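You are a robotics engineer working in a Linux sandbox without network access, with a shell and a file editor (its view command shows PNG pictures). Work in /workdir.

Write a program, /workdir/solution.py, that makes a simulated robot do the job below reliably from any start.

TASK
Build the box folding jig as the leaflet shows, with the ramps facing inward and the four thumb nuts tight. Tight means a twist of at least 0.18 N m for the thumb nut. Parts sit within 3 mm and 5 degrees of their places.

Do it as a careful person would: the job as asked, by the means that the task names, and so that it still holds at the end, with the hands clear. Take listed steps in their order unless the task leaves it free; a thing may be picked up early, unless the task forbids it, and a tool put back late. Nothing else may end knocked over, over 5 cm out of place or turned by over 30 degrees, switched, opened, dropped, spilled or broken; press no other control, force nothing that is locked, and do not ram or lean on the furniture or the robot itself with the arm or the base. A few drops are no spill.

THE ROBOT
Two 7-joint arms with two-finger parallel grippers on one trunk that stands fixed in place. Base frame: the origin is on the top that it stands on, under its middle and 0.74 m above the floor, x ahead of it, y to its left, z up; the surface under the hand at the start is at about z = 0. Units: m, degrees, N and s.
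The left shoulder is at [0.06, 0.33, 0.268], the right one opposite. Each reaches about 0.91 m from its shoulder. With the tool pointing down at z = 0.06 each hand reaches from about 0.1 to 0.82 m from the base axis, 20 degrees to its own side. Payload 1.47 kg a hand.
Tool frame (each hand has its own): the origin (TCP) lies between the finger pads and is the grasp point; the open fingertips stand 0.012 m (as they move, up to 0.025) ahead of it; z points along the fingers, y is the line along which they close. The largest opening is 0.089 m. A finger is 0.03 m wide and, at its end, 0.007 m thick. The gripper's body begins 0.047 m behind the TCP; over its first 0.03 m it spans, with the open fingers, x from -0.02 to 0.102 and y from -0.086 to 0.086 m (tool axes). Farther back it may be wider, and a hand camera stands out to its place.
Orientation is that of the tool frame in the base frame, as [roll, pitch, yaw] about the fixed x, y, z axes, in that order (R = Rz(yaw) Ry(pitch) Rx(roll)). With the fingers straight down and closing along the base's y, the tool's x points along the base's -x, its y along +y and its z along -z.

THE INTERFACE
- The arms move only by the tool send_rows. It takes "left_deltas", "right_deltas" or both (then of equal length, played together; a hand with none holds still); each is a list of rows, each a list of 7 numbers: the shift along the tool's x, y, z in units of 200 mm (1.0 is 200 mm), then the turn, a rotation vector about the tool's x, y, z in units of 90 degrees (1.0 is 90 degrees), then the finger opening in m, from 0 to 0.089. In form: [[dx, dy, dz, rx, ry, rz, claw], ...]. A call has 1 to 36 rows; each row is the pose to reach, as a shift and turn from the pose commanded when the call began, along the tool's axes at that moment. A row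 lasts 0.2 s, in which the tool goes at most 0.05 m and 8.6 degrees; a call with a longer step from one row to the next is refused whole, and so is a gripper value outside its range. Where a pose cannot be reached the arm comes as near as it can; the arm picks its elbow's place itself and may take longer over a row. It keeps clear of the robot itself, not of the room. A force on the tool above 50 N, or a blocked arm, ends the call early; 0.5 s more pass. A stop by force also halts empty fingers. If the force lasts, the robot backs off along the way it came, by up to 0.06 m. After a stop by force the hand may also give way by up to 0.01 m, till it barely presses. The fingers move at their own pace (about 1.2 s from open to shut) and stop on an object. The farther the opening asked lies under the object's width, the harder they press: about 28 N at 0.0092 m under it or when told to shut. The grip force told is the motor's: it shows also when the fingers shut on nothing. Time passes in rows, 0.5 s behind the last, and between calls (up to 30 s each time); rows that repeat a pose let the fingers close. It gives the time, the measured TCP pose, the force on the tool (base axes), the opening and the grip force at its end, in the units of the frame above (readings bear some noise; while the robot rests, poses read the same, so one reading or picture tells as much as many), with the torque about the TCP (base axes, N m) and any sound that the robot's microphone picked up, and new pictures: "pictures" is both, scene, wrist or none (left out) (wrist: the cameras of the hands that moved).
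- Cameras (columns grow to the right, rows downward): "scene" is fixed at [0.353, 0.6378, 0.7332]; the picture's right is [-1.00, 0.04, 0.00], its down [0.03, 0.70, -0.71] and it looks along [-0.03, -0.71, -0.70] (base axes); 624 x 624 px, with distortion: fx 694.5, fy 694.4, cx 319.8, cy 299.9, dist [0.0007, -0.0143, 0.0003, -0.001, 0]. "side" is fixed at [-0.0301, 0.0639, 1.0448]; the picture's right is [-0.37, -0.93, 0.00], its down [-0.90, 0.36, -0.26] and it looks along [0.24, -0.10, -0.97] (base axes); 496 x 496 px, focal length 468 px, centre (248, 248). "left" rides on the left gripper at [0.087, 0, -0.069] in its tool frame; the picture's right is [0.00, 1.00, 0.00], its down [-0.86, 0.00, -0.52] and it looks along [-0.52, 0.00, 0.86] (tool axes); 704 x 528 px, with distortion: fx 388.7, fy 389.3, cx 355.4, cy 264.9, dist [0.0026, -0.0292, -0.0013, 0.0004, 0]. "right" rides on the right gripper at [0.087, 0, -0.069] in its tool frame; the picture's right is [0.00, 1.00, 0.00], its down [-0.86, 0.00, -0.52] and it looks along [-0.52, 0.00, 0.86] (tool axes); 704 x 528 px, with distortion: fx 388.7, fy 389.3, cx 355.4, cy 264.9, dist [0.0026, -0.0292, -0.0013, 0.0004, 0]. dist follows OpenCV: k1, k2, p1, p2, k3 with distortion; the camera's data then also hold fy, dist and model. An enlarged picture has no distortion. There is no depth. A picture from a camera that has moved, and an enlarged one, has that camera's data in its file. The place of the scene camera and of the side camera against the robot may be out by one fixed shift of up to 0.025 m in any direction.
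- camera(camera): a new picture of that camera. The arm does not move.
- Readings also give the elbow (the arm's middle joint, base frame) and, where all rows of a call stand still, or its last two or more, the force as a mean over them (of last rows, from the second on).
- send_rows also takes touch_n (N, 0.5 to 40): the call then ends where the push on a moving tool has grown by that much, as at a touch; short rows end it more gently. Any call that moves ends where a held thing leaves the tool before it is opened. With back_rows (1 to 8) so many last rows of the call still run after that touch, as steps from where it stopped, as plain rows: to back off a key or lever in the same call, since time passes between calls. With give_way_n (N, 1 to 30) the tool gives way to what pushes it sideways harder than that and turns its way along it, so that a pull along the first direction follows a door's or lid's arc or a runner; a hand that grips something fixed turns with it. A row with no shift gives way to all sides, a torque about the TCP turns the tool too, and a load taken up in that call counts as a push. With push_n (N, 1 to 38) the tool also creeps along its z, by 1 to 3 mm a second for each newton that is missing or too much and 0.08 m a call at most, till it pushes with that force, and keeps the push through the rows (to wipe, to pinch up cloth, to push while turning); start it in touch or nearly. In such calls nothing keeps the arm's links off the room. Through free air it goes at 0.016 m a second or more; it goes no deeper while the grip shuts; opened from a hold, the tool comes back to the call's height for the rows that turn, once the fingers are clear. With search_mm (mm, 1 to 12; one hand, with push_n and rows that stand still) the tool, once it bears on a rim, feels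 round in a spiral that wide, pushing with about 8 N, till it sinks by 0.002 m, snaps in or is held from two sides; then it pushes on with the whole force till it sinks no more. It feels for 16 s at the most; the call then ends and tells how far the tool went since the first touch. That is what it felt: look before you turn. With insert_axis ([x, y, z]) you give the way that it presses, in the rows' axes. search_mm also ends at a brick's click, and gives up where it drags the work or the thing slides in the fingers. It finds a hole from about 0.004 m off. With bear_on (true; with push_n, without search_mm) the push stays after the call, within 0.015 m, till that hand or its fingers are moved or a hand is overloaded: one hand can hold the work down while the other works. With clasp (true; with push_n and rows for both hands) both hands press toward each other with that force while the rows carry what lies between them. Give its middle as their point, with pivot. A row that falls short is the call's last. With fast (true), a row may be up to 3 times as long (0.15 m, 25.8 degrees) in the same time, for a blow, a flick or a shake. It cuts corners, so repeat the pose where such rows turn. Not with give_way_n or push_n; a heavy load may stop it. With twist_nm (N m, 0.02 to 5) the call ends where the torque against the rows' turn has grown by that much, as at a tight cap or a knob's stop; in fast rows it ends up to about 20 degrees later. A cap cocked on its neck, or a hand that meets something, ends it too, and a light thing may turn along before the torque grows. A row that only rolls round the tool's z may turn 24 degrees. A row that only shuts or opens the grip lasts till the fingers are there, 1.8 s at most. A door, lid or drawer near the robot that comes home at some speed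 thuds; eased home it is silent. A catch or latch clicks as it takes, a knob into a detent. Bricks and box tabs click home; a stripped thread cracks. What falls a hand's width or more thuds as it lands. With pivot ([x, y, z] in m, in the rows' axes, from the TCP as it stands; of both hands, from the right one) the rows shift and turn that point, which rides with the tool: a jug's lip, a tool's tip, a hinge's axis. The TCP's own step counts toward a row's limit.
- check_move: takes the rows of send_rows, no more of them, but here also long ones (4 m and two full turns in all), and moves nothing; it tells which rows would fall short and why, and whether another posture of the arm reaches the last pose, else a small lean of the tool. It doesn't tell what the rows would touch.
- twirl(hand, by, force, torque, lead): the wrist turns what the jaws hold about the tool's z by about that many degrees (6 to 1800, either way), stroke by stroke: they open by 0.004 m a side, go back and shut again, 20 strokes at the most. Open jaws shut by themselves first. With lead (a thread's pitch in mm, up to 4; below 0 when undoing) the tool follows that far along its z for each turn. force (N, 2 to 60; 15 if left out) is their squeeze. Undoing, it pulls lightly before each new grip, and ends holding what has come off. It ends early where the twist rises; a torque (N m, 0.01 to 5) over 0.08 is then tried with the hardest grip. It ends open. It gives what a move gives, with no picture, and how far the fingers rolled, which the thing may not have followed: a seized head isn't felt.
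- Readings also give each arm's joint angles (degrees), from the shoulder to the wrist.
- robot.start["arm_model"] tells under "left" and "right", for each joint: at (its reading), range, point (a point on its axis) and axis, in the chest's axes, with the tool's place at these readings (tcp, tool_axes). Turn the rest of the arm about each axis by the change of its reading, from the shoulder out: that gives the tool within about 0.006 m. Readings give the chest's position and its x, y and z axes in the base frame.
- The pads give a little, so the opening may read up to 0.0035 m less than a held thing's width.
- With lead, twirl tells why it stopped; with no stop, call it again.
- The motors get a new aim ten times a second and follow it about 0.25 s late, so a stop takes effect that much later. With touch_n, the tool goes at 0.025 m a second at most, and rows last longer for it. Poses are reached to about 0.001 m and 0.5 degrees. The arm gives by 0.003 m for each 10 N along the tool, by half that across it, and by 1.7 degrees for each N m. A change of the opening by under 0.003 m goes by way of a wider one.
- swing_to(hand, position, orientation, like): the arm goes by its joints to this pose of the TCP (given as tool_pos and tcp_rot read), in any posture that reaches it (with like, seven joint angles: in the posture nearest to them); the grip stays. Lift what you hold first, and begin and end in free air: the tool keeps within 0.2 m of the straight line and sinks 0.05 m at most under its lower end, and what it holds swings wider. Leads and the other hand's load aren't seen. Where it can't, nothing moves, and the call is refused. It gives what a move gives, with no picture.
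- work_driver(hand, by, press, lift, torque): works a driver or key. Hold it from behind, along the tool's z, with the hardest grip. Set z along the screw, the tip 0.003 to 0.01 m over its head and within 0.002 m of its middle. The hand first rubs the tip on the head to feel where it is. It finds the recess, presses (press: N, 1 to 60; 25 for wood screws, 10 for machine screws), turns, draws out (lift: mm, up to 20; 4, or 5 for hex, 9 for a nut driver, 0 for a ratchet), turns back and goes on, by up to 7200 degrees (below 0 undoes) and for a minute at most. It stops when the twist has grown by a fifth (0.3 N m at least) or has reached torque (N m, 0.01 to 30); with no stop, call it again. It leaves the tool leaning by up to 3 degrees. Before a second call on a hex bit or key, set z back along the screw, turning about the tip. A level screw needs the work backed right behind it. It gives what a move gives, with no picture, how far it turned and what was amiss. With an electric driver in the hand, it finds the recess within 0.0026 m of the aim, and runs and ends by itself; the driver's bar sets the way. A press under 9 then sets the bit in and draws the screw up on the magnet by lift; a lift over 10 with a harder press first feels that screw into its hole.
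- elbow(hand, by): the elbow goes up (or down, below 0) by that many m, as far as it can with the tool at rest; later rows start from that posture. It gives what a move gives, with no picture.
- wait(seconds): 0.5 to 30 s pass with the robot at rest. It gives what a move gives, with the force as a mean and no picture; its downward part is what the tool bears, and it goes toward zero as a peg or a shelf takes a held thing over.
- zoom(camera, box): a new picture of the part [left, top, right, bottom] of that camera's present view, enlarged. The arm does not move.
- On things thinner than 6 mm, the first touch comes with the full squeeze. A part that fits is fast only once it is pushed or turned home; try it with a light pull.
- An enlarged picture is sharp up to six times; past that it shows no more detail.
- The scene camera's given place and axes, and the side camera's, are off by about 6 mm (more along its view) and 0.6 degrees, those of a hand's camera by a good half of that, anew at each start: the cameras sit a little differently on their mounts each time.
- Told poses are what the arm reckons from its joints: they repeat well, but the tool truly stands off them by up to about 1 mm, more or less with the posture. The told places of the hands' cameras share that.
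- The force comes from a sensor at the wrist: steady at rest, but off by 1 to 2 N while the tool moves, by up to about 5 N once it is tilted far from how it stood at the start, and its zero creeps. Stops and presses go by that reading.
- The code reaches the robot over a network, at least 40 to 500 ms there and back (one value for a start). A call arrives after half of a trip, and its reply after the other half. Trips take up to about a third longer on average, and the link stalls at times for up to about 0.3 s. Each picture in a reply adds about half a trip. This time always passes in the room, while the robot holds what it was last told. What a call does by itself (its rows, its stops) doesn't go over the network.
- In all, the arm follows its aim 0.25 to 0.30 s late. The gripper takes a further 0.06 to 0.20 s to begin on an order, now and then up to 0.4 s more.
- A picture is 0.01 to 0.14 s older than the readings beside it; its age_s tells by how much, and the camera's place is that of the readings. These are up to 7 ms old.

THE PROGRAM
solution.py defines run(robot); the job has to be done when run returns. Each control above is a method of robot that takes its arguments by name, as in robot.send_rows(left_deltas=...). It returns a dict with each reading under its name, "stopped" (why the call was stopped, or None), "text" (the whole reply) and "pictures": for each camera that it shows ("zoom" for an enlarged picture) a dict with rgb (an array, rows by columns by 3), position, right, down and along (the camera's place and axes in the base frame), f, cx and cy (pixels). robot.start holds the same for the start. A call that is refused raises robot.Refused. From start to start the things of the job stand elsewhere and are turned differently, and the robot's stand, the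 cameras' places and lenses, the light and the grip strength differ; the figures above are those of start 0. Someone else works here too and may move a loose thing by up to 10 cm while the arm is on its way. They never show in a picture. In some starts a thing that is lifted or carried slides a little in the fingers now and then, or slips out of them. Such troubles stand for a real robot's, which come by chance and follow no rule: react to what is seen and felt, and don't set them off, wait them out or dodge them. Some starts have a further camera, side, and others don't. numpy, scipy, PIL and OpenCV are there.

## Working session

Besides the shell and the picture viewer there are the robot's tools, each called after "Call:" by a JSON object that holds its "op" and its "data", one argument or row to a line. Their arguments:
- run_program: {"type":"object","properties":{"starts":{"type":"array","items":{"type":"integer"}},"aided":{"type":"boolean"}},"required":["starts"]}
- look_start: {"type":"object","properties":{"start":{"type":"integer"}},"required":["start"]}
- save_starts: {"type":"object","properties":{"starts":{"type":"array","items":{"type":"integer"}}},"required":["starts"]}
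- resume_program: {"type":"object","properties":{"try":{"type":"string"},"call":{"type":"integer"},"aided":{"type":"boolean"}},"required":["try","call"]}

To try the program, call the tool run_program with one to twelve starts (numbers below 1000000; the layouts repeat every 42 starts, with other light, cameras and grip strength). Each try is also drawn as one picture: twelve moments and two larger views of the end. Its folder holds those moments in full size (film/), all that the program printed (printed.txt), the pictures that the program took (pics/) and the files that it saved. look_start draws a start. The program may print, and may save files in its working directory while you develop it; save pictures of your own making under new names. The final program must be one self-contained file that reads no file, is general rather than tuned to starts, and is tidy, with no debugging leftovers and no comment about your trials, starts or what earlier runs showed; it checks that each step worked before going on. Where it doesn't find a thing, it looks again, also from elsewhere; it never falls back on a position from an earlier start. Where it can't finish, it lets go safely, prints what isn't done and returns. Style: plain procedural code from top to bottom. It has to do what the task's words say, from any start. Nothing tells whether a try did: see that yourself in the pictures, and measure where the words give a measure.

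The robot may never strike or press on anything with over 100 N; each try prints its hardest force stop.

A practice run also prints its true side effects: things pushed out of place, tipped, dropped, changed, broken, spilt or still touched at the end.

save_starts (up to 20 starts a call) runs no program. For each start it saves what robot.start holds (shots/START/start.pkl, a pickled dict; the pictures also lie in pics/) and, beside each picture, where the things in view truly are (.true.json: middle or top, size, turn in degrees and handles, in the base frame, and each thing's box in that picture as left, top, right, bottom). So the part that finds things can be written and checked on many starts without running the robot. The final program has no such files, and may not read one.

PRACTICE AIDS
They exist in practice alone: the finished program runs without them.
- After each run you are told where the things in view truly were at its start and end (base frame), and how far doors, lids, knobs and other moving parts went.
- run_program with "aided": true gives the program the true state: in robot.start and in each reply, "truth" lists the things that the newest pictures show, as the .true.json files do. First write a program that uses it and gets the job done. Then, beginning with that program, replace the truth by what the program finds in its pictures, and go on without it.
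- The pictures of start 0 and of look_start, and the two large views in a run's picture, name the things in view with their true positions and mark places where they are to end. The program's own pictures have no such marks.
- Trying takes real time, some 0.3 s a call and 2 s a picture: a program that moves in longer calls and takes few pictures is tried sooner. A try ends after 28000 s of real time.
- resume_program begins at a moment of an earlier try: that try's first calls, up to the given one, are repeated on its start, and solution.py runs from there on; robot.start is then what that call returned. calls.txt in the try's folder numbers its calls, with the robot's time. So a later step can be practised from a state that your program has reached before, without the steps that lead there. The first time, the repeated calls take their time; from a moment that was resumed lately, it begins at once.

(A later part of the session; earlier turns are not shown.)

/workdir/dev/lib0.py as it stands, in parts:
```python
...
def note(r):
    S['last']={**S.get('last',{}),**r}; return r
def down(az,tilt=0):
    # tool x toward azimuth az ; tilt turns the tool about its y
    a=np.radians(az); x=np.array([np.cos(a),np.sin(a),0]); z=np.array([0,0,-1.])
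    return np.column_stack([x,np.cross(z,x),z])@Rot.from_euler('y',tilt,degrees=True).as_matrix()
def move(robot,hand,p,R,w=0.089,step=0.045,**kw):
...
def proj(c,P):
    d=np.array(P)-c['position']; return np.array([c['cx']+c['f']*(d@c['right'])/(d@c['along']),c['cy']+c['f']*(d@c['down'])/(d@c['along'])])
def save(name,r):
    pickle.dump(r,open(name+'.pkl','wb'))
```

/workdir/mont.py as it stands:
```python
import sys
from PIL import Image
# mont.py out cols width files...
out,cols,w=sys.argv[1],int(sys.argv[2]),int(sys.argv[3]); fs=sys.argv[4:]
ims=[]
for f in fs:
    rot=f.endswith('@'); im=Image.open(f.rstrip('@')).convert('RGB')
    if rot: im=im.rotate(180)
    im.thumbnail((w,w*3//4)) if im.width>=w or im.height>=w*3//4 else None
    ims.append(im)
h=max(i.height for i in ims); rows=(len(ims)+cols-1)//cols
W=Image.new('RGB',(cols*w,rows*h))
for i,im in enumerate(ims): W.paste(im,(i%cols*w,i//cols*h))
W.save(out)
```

View /workdir/pics/m.png

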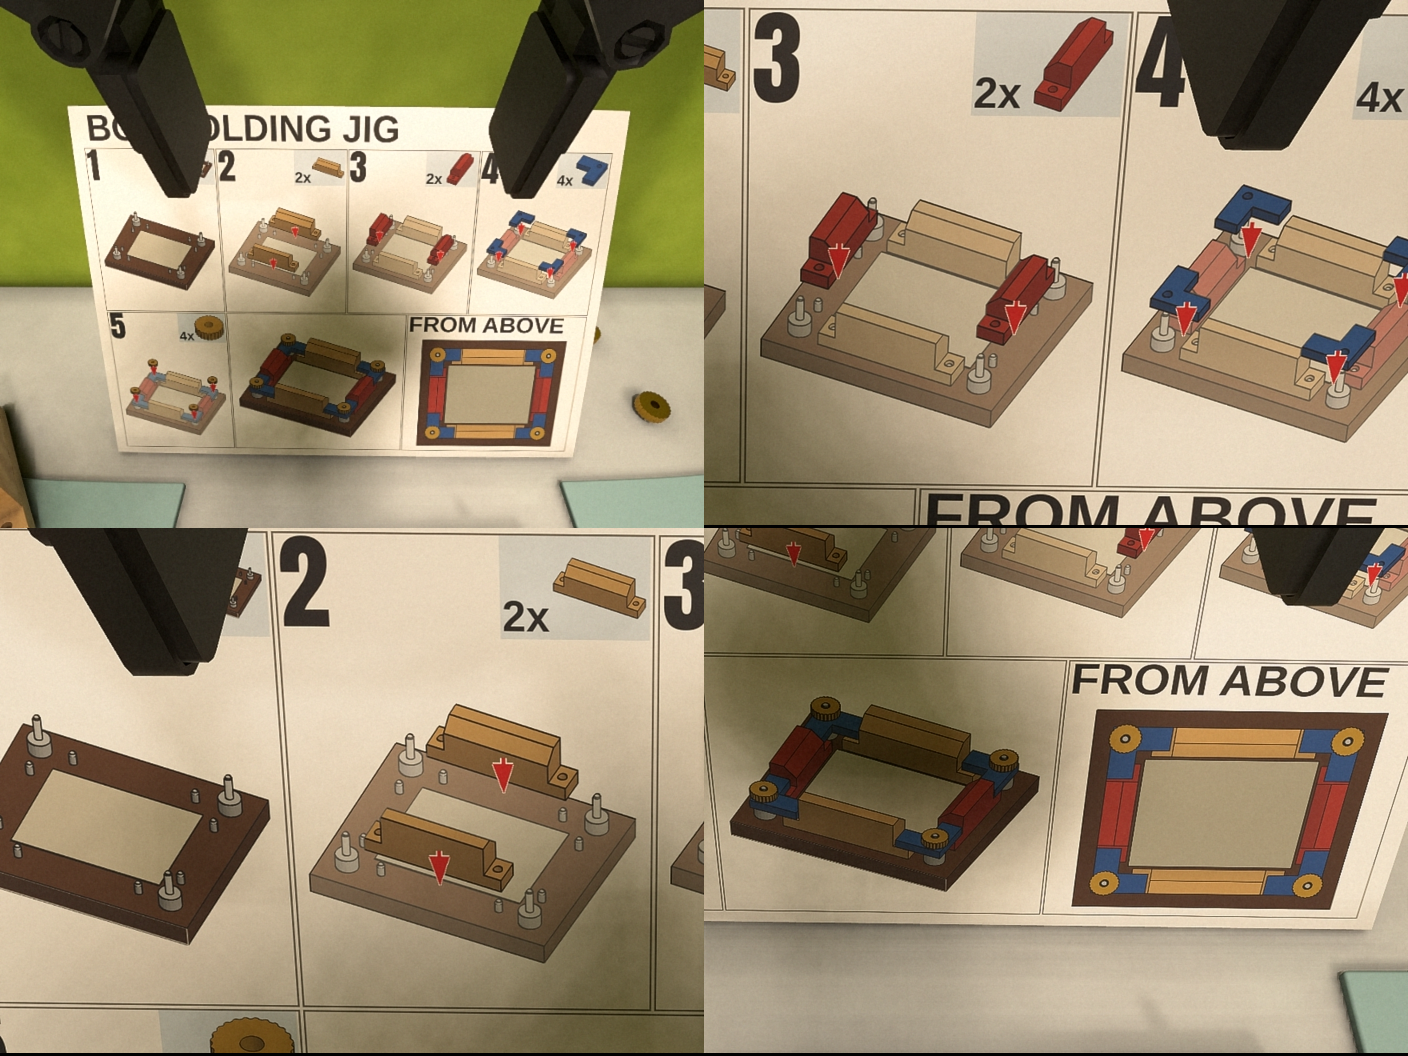

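View /workdir/pics/m2.png

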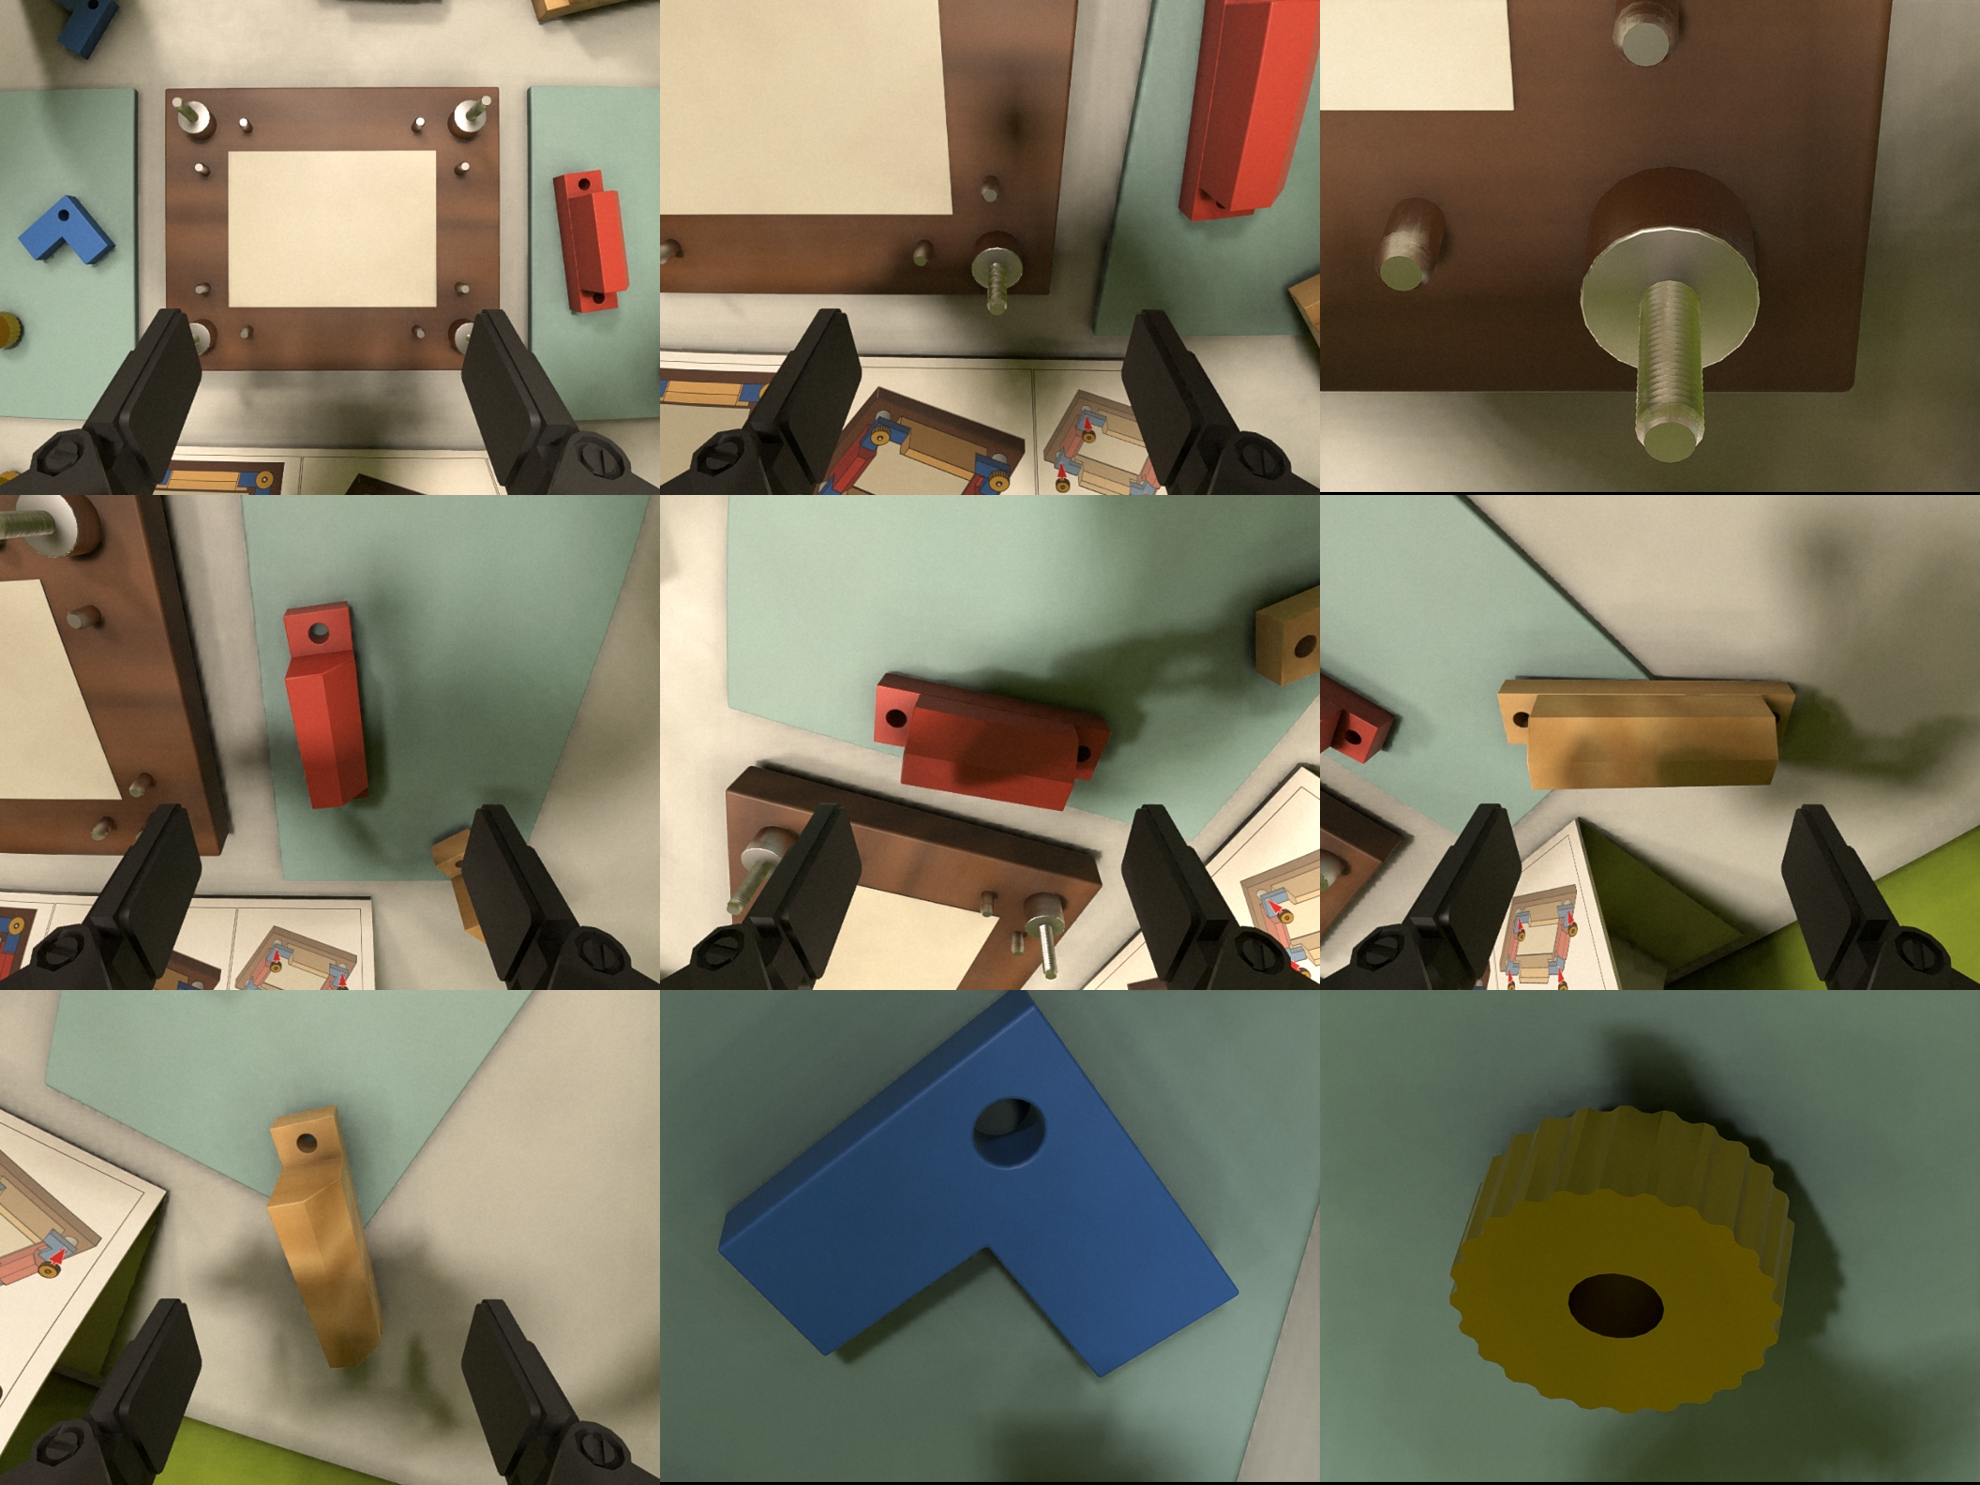

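```bash
cd /workdir; cat dev/lib0.py > solution.py; cat >> solution.py <<'E'
def zoom_at(robot,hand,P,h,name):
    c=robot.camera(camera=hand); u=proj(c['pictures'][hand],P); save(name+'_full',c)
    w=h*4//3
    u=np.clip(u,[w,h],[704-w,528-h])
    save(name,robot.zoom(camera=hand,box=[int(u[0]-w),int(u[1]-h),int(u[0]+w),int(u[1]+h)]))
def aim(P,az,tilt,dist):
    R=down(az,tilt); return np.array(P)-R@(np.array([0.087,0,-0.069])+dist*np.array([-0.517,0,0.856])),R
def run(robot):
    note(robot.start)
    # start 32: fences at 334,285 / 402,285 / 470,285
    for i,(P,az,t,d,h) in enumerate([([0.402,0.285,0.03],180,31,0.22,120),([0.402,0.285,0.03],270,31,0.22,120),([0.402,0.245,0.03],270,0,0.17,80),([0.402,0.245,0.03],270,-30,0.24,60),([0.334,0.225,0.034],270,-30,0.24,60),([0.334,0.225,0.034],270,0,0.18,80),([0.334,0.285,0.034],270,31,0.24,140),([0.334,0.285,0.034],180,31,0.24,130),([0.334,0.285,0.034],180,-15,0.2,140)]):
        p,R=aim(P,az,t,d); r=move(robot,'left',p,R); print(i,p,r['left_tool_pos'],r['left_joint angles'])
        zoom_at(robot,'left',P,h,'f%d'%i)
    move(robot,'left',[0.35,0.25,0.2],down(180))
    for i,(P,az,t,d,h) in enumerate([([0.348,0.03,0.02],180,31,0.32,170),([0.348,0.03,0.02],180,0,0.3,170),([0.348,0.03,0.02],135,0,0.3,190),([0.43,0.13,0.04],180,-30,0.3,70),([0.43,0.13,0.04],180,31,0.24,70),([0.43,0.13,0.04],250,-20,0.25,70)]):
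        p,R=aim(P,az,t,d); r=move(robot,'left',p,R); print(i,p,r['left_tool_pos'],r['left_joint angles'])
        zoom_at(robot,'left',P,h,'b%d'%i)
    move(robot,'left',[0.35,0.25,0.25],down(180))
    for w in (0.089,0.06,0.045,0.03,0.0):
        r=move(robot,'left',[0.35,0.25,0.25],down(180),w=w); r=note(robot.wait(seconds=1)); print(r['left_width'],r['left_gripper_force'])
        save('w%d'%(w*1000),robot.camera(camera='left'))
    for i,(P,az,t,d,h) in enumerate([([0.327,-0.259,0.014],180,31,0.2,80),([0.327,-0.259,0.014],180,-15,0.18,80),([0.327,-0.259,0.014],100,0,0.18,80),([0.413,-0.295,0.015],180,31,0.2,45),([0.413,-0.295,0.015],180,-25,0.2,45)]):
        p,R=aim(P,az,t,d); r=move(robot,'right',p,R); print(i,p,r['right_tool_pos'],r['right_joint angles'])
        zoom_at(robot,'right',P,h,'c%d'%i)
E
```

```text
(no output)
```

Call:
{"op": "run_program", "data": {
  "starts": [32],
  "aided": true
}}

```text
start 32: the program ran to its end; ended at 76 s after 77 calls; force stops 0; side effects: none; picture: runs/006_start32/film.png
truly, at the start (base frame, m): jig base middle [0.348, 0.03, 0.036], turned -90.0 degrees; long fence middle [0.47, 0.285, 0.034], turned -90.0 degrees; short fence middle [0.402, 0.285, 0.03], turned -90.0 degrees; long fence middle [0.334, 0.285, 0.034], turned -90.0 degrees; short fence middle [0.223, 0.233, 0.03], turned -168.0 degrees; corner clamp middle [0.488, -0.378, 0.006], turned 51.0 degrees; corner clamp middle [0.149, -0.002, 0.006], turned -113.0 degrees; corner clamp middle [0.165, -0.243, 0.006], turned 74.0 degrees; corner clamp middle [0.327, -0.259, 0.014], turned 71.0 degrees; thumb nut middle [0.303, -0.16, 0.015], turned 33.0 degrees; thumb nut middle [0.257, -0.261, 0.015], turned 97.0 degrees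; thumb nut middle [0.413, -0.295, 0.015], turned -88.0 degrees; thumb nut middle [0.118, -0.1, 0.007], turned 133.0 degrees; clamp board middle [0.368, -0.225, 0.004], turned -90.0 degrees; fence board middle [0.368, 0.285, 0.004], turned -90.0 degrees; jig leaflet middle [0.608, 0.03, 0.133], turned -90.0 degrees
truly, at the end (base frame, m): jig base middle [0.348, 0.03, 0.036], turned -90.0 degrees; long fence middle [0.47, 0.285, 0.034], turned -90.0 degrees; short fence middle [0.402, 0.285, 0.03], turned -90.0 degrees; long fence middle [0.334, 0.285, 0.034], turned -90.0 degrees; short fence middle [0.223, 0.233, 0.03], turned -168.0 degrees; corner clamp middle [0.488, -0.378, 0.006], turned 51.0 degrees; corner clamp middle [0.149, -0.002, 0.006], turned -113.0 degrees; corner clamp middle [0.165, -0.243, 0.006], turned 74.0 degrees; corner clamp middle [0.327, -0.259, 0.014], turned 71.0 degrees; thumb nut middle [0.303, -0.16, 0.015], turned 33.0 degrees; thumb nut middle [0.257, -0.261, 0.015], turned 97.0 degrees; thumb nut middle [0.413, -0.295, 0.015], turned -88.0 degrees; thumb nut middle [0.118, -0.1, 0.007], turned 133.0 degrees; clamp board middle [0.368, -0.225, 0.004], turned -90.0 degrees; fence board middle [0.368, 0.285, 0.004], turned -90.0 degrees; jig leaflet middle [0.608, 0.03, 0.133], turned -90.0 degrees
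0 [0.44053369 0.285      0.14604932] [0.441, 0.2847, 0.1464] [1.8, 14.4, 3.5, 112.2, 2.0, 84.3, -175.5]
1 [0.402      0.32353369 0.14604932] [0.4016, 0.3237, 0.1456] [-9.0, -11.4, -6.8, 145.9, 33.5, 59.3, -126.5]
2 [0.402   0.24411 0.10652] [0.4019, 0.2444, 0.1061] [-4.5, -11.3, 19.1, 150.7, 5.3, 40.2, -79.5]
3 [0.402      0.14466778 0.12962051] [0.4024, 0.145, 0.1301] [3.9, 9.2, 38.0, 125.5, -29.0, 71.5, -31.9]
4 [0.334      0.12466778 0.13362051] [0.3327, 0.1248, 0.134] [7.4, 1.0, 42.1, 132.8, -21.2, 71.3, -29.4]
5 [0.334   0.21894 0.11908] [0.334, 0.2189, 0.119] [6.9, -25.2, 15.7, 159.8, 10.2, 45.5, -76.2]
6 [0.334      0.32348803 0.17004952] [0.3338, 0.3238, 0.1705] [0.7, -30.7, -20.6, 156.5, 21.6, 63.2, -118.0]
7 [0.37248803 0.285      0.17004952] [0.3726, 0.2844, 0.1697] [20.7, 0.5, -14.8, 125.9, 3.3, 84.5, -175.5]
8 [0.29170751 0.285      0.12847299] [0.2918, 0.2847, 0.1284] [24.9, -63.5, -17.3, 181.3, -26.4, 49.1, -149.5]
0 [0.3863054  0.03       0.23605031] [0.3867, 0.0312, 0.2366] [48.3, 15.8, -17.6, 96.4, 20.2, 95.7, -152.4]
1 [0.2799 0.03   0.2078] [0.2799, 0.0291, 0.2084] [58.6, -17.4, -4.5, 138.0, -1.5, 59.4, -125.0]
2 [0.29984603 0.07815397 0.2078    ] [0.2999, 0.0789, 0.2072] [61.8, -23.3, -14.5, 142.6, -6.3, 60.2, -173.6]
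3 [0.27712367 0.13       0.16858957] [0.2776, 0.1296, 0.1693] [44.5, -47.6, 13.6, 172.1, -23.6, 39.2, -108.2]
4 [0.46848803 0.13       0.17604952] [0.4677, 0.1302, 0.1754] [37.8, 25.3, -21.2, 93.5, 17.0, 93.5, -167.6]
5 [0.39945933 0.04609021 0.16180508] [0.3998, 0.0469, 0.1621] [63.9, 6.4, -16.5, 120.7, -17.4, 63.7, -53.9]
0.0887 0.0
0.06 0.1
0.0448 0.1
0.03 0.0
0.0 22.4
0 [ 0.36557935 -0.259       0.11004912] [0.3654, -0.2589, 0.11] [34.6, 6.0, -25.2, 130.8, 7.1, 74.6, -175.0]
1 [ 0.29912617 -0.259       0.09461253] [0.2991, -0.2588, 0.095] [32.7, -48.9, -24.6, 181.1, -38.6, 35.8, -136.4]
2 [ 0.32594769 -0.25303207  0.09908   ] [0.3263, -0.2532, 0.0989] [29.7, -26.3, -15.1, 164.6, -10.5, 41.8, -75.8]
3 [ 0.45157935 -0.295       0.11104912] [0.4519, -0.295, 0.1126] [-4.7, 18.9, 9.3, 112.1, -0.4, 79.8, -175.2]
4 [ 0.35494497 -0.295       0.10069372] [0.3654, -0.294, 0.1013] [-122.3, 52.3, 117.3, 168.7, -74.2, 46.4, -122.8]
```

```bash
cd /workdir; cat > pk2png.py <<'E'
import sys,pickle,glob,os
from PIL import Image
d=sys.argv[1]
os.makedirs(d+'/png',exist_ok=True)
for f in glob.glob(d+'/*.pkl'):
    r=pickle.load(open(f,'rb'))
    for k,c in r['pictures'].items(): Image.fromarray(c['rgb']).save(d+'/png/'+os.path.basename(f)[:-4]+'.png')
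E
python3 pk2png.py runs/006_start32; p=runs/006_start32/png; python3 mont.py pics/m.png 3 660 $p/f{0,1,2,3,4,5,6,7,8}.png;  python3 mont.py pics/m2.png 3 600 $p/b{2,3,5}.png $p/w{45,30,0}.png $p/c{0,1,3}.png
```

```text
(no output)
```

View /workdir/pics/m.png

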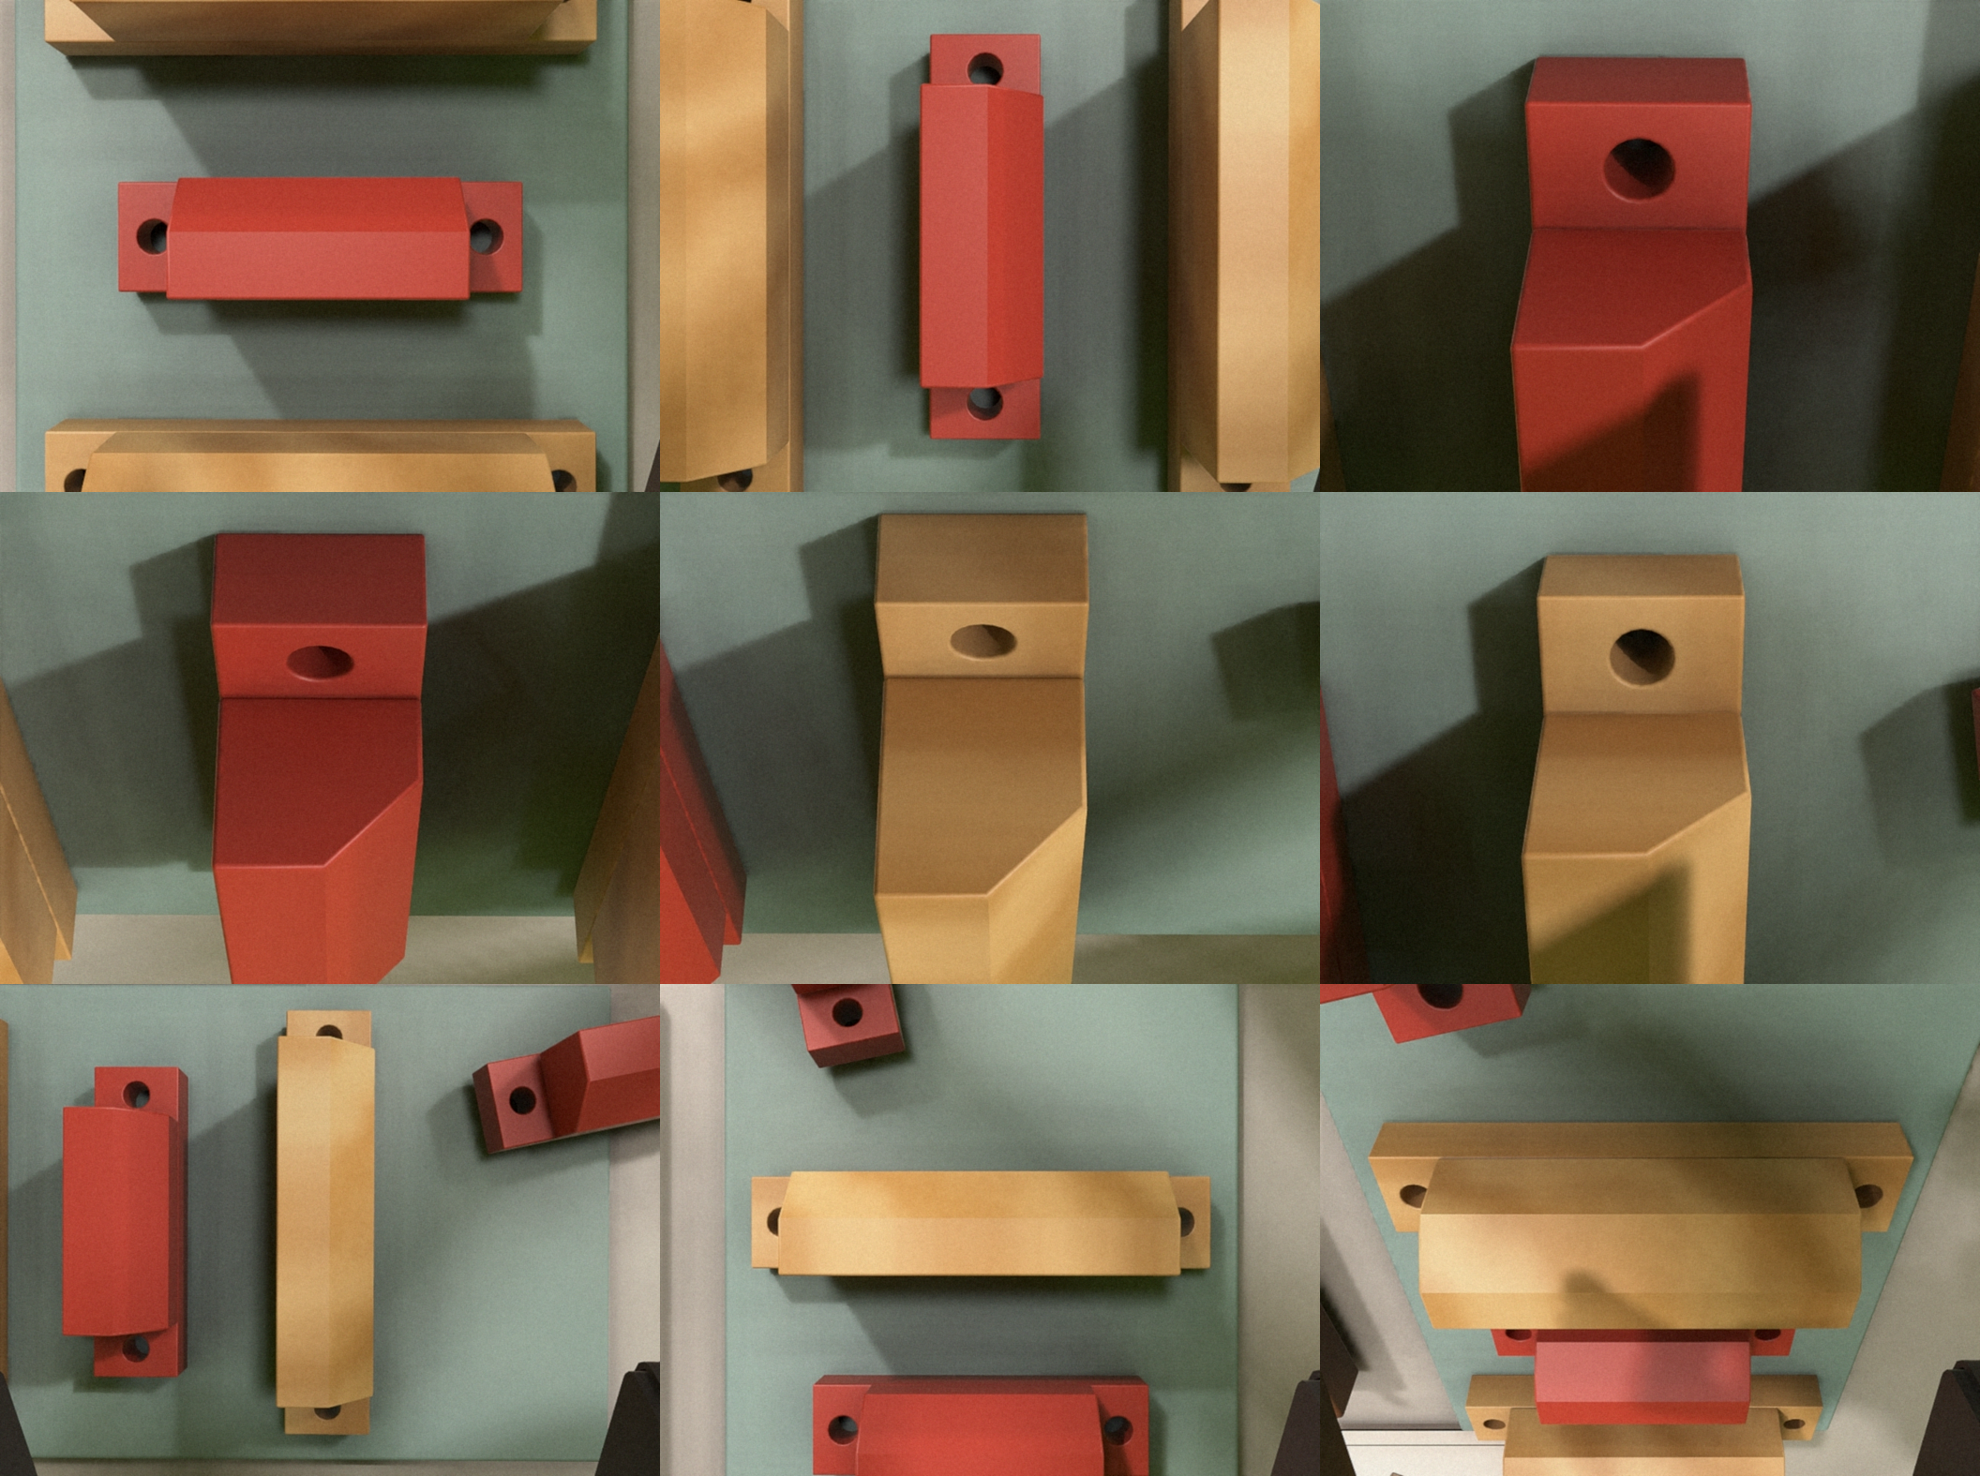

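View /workdir/pics/m2.png

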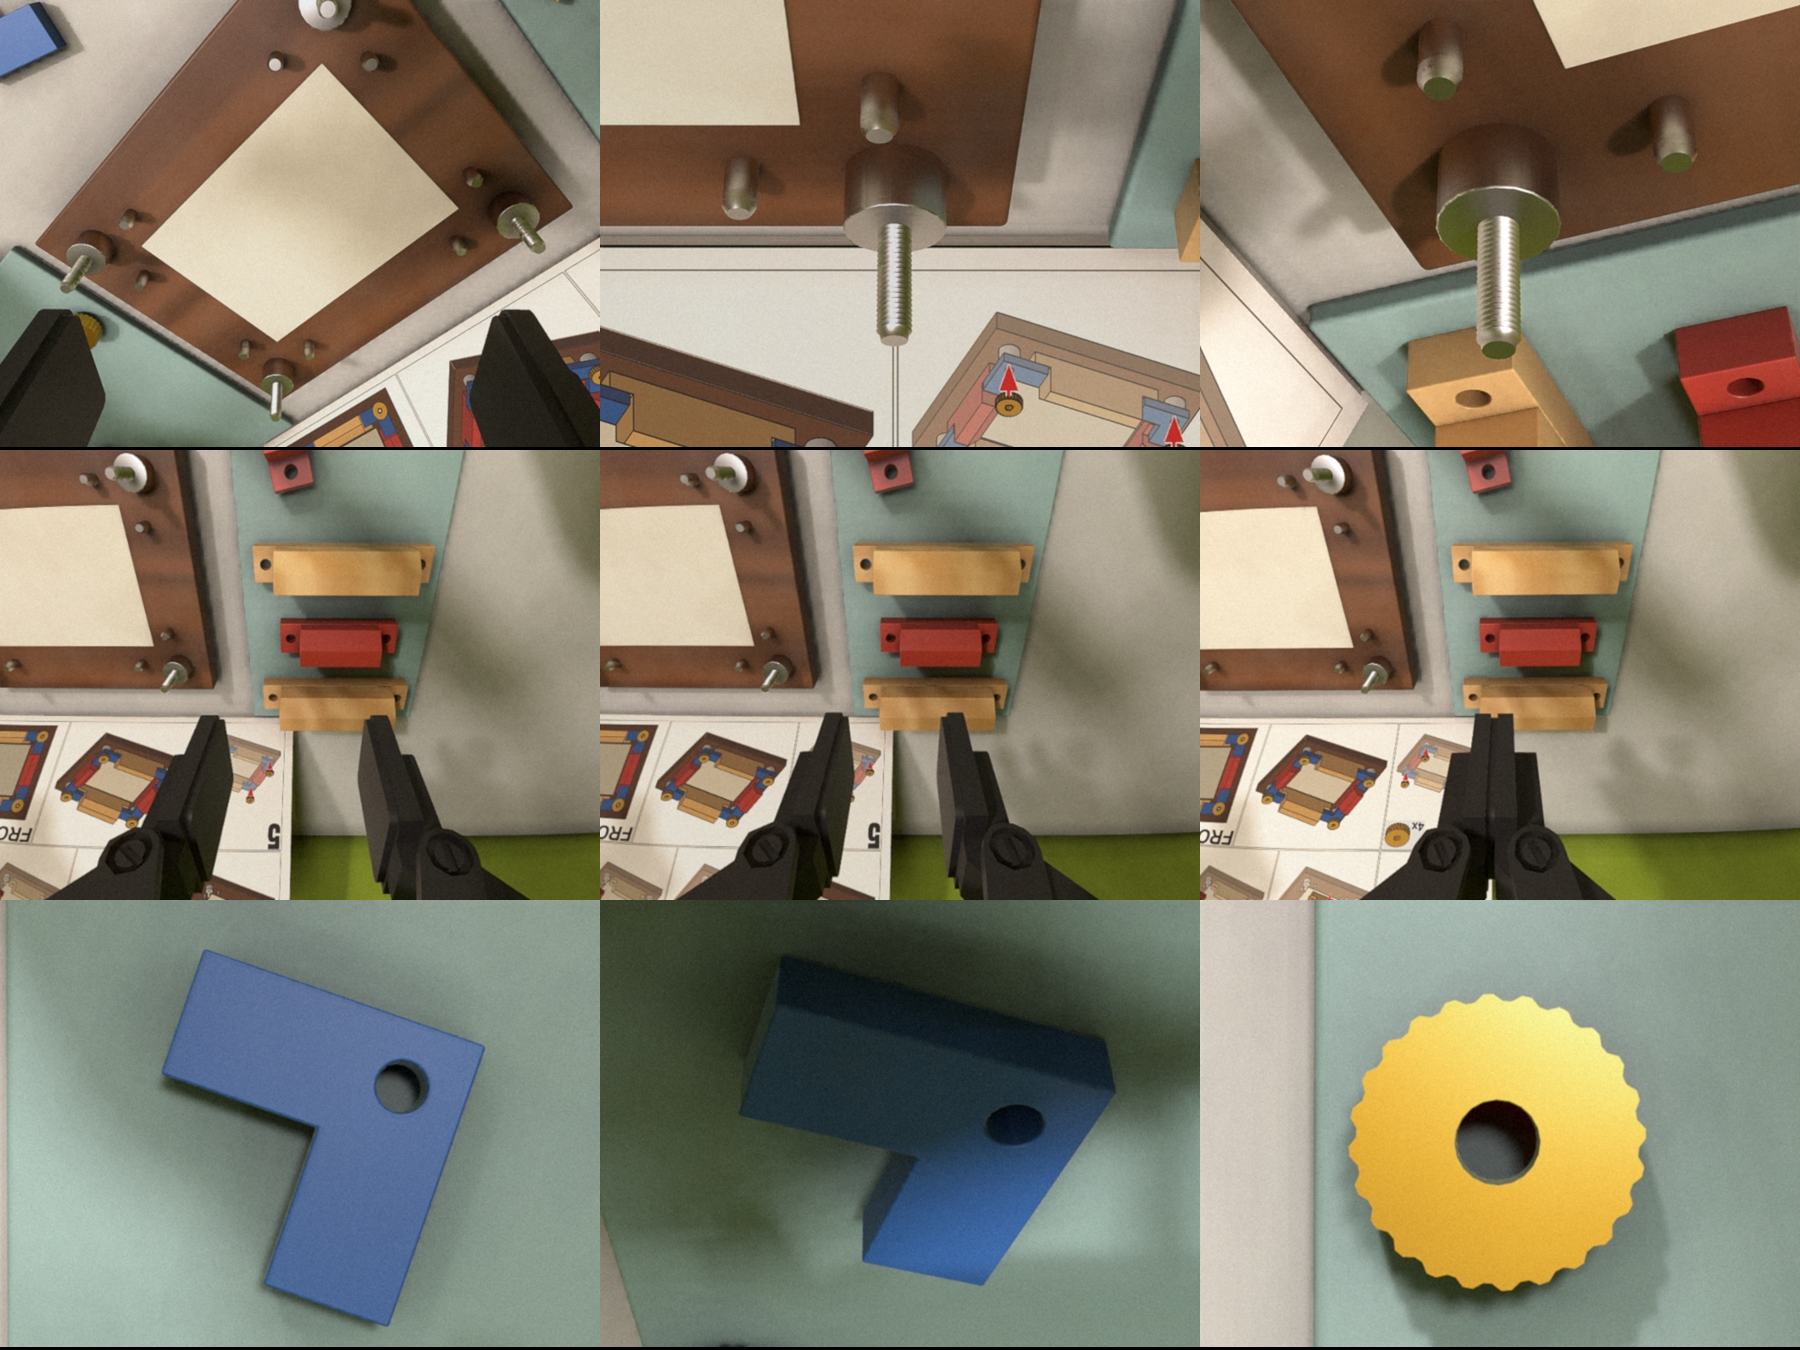

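```bash
cd /workdir; cat > dev/measure.py <<'E'
import numpy as np,pickle,cv2,sys
from scipy.optimize import least_squares
from scipy.spatial.transform import Rotation as Rot
def load(n):
    c=list(pickle.load(open(n+'.pkl','rb'))['pictures'].values())[0]
    return dict(im=cv2.GaussianBlur(c['rgb'].astype(np.float32),(0,0),0.8),rgb=c['rgb'],p=c['position']*1000,R=np.column_stack([c['right'],c['down'],c['along']]),f=c['f'],c=np.array([c['cx'],c['cy']])-0.5)
def seg(a,b,n=14):
    t=np.linspace(.12,.88,n)[:,None]; a=np.array(a,float);b=np.array(b,float); return np.hstack([a+(b-a)*t,np.tile((b-a)/np.linalg.norm(b-a),(n,1))])
def circ(x,y,z,r,n=24,a0=0,a1=2*np.pi):
    a=np.linspace(a0,a1,n,endpoint=False); return np.c_[x+r*np.cos(a),y+r*np.sin(a),z+0*a,-np.sin(a),np.cos(a),0*a]
def loop(P,n=14): return [seg(P[i],P[(i+1)%len(P)],n) for i in range(len(P))]
def fence(L,H):
    def m(q,eye):
        fh,bl,ry,rz,hx,hr=q; E=[]
        for s in(-1,1):
            E+=loop([(s*L,-15,fh),(s*L,15,fh),(s*bl,15,fh),(s*bl,-15,fh)])+[circ(s*hx,0,fh,hr)] if s*eye[0]>bl else [seg((s*L,-15,fh),(s*L,15,fh))] if s*eye[0]>-10 else []
            E+=[seg((s*bl,15,H),(s*bl,ry,H)),seg((s*bl,ry,H),(s*bl,-15,rz))]
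            if s*eye[0]>L+10: E+=[seg((s*L,-15,0),(s*L,15,0))]+[seg((s*L,t,0),(s*L,t,fh)) for t in(-15,15)]+[seg((s*bl,15,fh),(s*bl,15,H)),seg((s*bl,-15,fh),(s*bl,-15,rz))]
        E+=[seg((-bl,y,z),(bl,y,z)) for y,z in((15,H),(ry,H),(-15,rz))]
        return np.vstack(E)
    return m
def clamp(q,eye):
    w,h,r=q; P=[(27,27),(-27,27),(-27,27-w),(27-w,27-w),(27-w,-27),(27,-27)]
    return np.vstack(loop([(*p,12) for p in P])+[circ(h,h,12,r,40)])
def base(q,eye):
    px,py,pz,lx,ly,sx,sy,ph,pr,tx,ty,ch,cr,th,tr,r1,r2=q
    E=loop([(130,110,0),(-130,110,0),(-130,-110,0),(130,-110,0)],60)+loop([(px,py,pz),(-px,py,pz),(-px,-py,pz),(px,-py,pz)],60)
    for a in(-1,1):
        for b in(-1,1):
            E+=[seg((a*130,b*110,0),(a*90,b*110,0)),seg((a*130,b*110,0),(a*130,b*70,0)),seg((a*px,b*py,pz),(a*50,b*py,pz)),seg((a*px,b*py,pz),(a*px,b*30,pz))]
            E+=[circ(a*lx,b*ly,ph,pr,12),circ(a*sx,b*sy,ph,pr,12),circ(a*tx,b*ty,ch,cr),circ(a*tx,b*ty,th,tr,12)]
            for x,y,r,z0,z1 in((a*lx,b*ly,r1,3,9),(a*sx,b*sy,r1,3,9),(a*tx,b*ty,r2,20,48)):
                d=np.array([eye[1]-y,x-eye[0]]); d*=r/np.linalg.norm(d)
                E+=[seg((x+s*d[0],y+s*d[1],z0),(x+s*d[0],y+s*d[1],z1),8) for s in(-1,1)]
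    return np.vstack(E)
def run(m,q,pos,yaw,names,tag):
    V=[load(n) for n in names]; R0=Rot.from_euler('z',yaw,degrees=True).as_matrix(); q=np.array(q,float); k=len(q)
    x=np.r_[q,np.zeros(6*len(V))]; eyes=[R0.T@(v['p']-pos) for v in V]
    def pr(x,i,tan=0):
        v=V[i];E=m(x[:k],eyes[i]);d=x[k+6*i:k+6*i+6]
        W=Rot.from_rotvec(d[3:],degrees=True).apply((E[:,:3]+tan*E[:,3:])@R0.T)+pos+d[:3]; C=(W-v['p'])@v['R']; return C[:,:2]/C[:,2:]*v['f']+v['c']
    for it,rad in enumerate((30,20,12,8,8,5,4,3,3)):
        M=[]
        for i,v in enumerate(V):
            u=pr(x,i);t=pr(x,i,.01)-u;t/=np.linalg.norm(t,axis=1)[:,None];n=t[:,::-1]*[1,-1]
            s=np.arange(-rad-1,rad+1.01,.25);G=(u[:,None]+n[:,None]*s[:,None]).astype(np.float32)
            P=cv2.remap(v['im'],G[...,0],G[...,1],cv2.INTER_CUBIC);g=np.linalg.norm(P[:,8:]-P[:,:-8],axis=2);j=g.argmax(1)
            ok=(G.min((1,2))>1)&(G[...,0].max(1)<v['im'].shape[1]-2)&(G[...,1].max(1)<v['im'].shape[0]-2)&(g.max(1)>8)&(j>0)&(j<g.shape[1]-1)
            M.append((ok,u+n*s[4:-4][j][:,None],n))
        def res(x): return np.concatenate([((pr(x,i)-u)*n).sum(1)[ok] for i,(ok,u,n) in enumerate(M)]+[(x[:k]-q)*(30 if it<2 else .05),x[k:]*np.tile([.1,.1,.1,1,1,1],len(V))])
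        x=least_squares(res,x,loss='soft_l1' if it<3 else 'cauchy',f_scale=max(rad/8,.5)).x
    print(tag,x[:k].round(2),np.median(abs(res(x))).round(2));print(x[k:].reshape(-1,6).round(1).tolist())
    for i,v in enumerate(V):
        im=v['rgb'][...,::-1].copy()
        for u in pr(x,i)[M[i][0]]: cv2.circle(im,tuple(np.round(u).astype(int)),1,(0,255,0),-1)
        cv2.imwrite(f'pics/{tag}{i}.png',im)
d='runs/006_start32/'
run(fence(55,44),[16,36,-1,30,46,5],np.array([402,285,8]),-90,[d+'f%d'%i for i in(0,1,2,3)],'S')
run(fence(75,52),[16,56,-1,38,66,5],np.array([334,285,8]),-90,[d+'f%d'%i for i in(4,5,6,7)],'L')
run(clamp,[24,15,5],np.array([327,-259,8]),71,[d+'c%d'%i for i in(0,1,2)],'C')
run(base,[80,60,.3,66,80,100,46,12,2.8,104,84,16,12,52,2.8,4,4],np.array([348,30,20]),-90,[d+'b%d'%i for i in range(6)],'B')
v=load(d+'c3');im=v['im'];m=((im[...,0]-im[...,2])>45).astype(np.uint8)
cs,_=cv2.findContours(m,cv2.RETR_CCOMP,cv2.CHAIN_APPROX_NONE);cs=sorted(cs,key=len)[::-1]
c=cs[0][:,0].astype(float);o=c.mean(0);r=np.linalg.norm(c-o,axis=1)+.5;a=np.arctan2(*(c-o).T);k=15/np.percentile(r,97)
print('nut',np.percentile(r,[2,25,50,75,98])*k,r.mean()*k,[(n,round(2*abs((np.exp(1j*n*a)*(r-r.mean())).mean())*k,2)) for n in(2,22,23,24,25,26,48)],(np.array(cv2.fitEllipse(cs[1])[1])-1)*k,k,(v['p'][2]-22)/v['f'])
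E
python3 dev/measure.py; python3 mont.py pics/m.png 3 600 pics/B{0,3,4,5}.png pics/S2.png pics/C0.png
```

```text
S [16.01 35.9  -0.98 28.95 45.19  4.73] 0.26
[[-3.0, -3.3, 8.5, 0.3, 0.7, -0.1], [1.1, -2.8, 8.7, -0.2, 0.7, -0.2], [1.6, -6.9, 6.2, 0.2, 0.3, 0.3], [1.1, -8.4, 2.5, 1.3, 0.2, 0.3]]
L [15.86 55.93 -0.91 37.05 65.05  4.73] 0.25
[[1.0, -9.2, 3.5, 1.3, 0.3, 0.2], [1.5, -6.9, 6.0, -0.0, 0.3, 0.1], [0.9, -2.7, 8.8, -0.1, 0.3, -0.1], [-2.5, -3.1, 8.8, 0.3, 0.2, -0.0]]
C [23.91 15.03  4.86] 0.29
[[2.2, -1.2, -2.8, -2.5, 1.9, -0.0], [4.3, -1.3, -0.9, -0.4, -0.0, -0.6], [-0.4, -4.9, -1.4, 0.0, 0.5, -0.3]]
B [ 8.0320e+01  6.0320e+01  1.5900e+00  6.3990e+01  8.0640e+01  9.6320e+01
  4.7290e+01  1.1470e+01 -1.0000e-02  1.0126e+02  8.1440e+01  1.6510e+01
  1.1940e+01  5.3290e+01  6.7500e+00  0.0000e+00  0.0000e+00] 0.25
[[-2.5, -2.7, 15.7, 0.2, 0.2, -0.1], [-6.7, -3.0, 13.3, 0.2, 0.2, 0.1], [-6.3, 1.8, 13.9, 0.4, 0.0, 0.1], [-10.4, -3.0, 9.9, 0.1, 0.2, 0.2], [-2.0, -3.8, 25.5, -2.7, 3.8, 0.6], [-2.6, -10.3, 12.4, -0.4, -0.0, -0.1]]
nut [14.2360578  14.35034502 14.64779692 14.9226253  15.00820368] 14.634577179789831 [(2, np.float64(0.01)), (22, np.float64(0.0)), (23, np.float64(0.01)), (24, np.float64(0.37)), (25, np.float64(0.01)), (26, np.float64(0.0)), (48, np.float64(0.0))] [8.2172971  8.23206365] 0.08538388234571548 0.08508107155445895
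```

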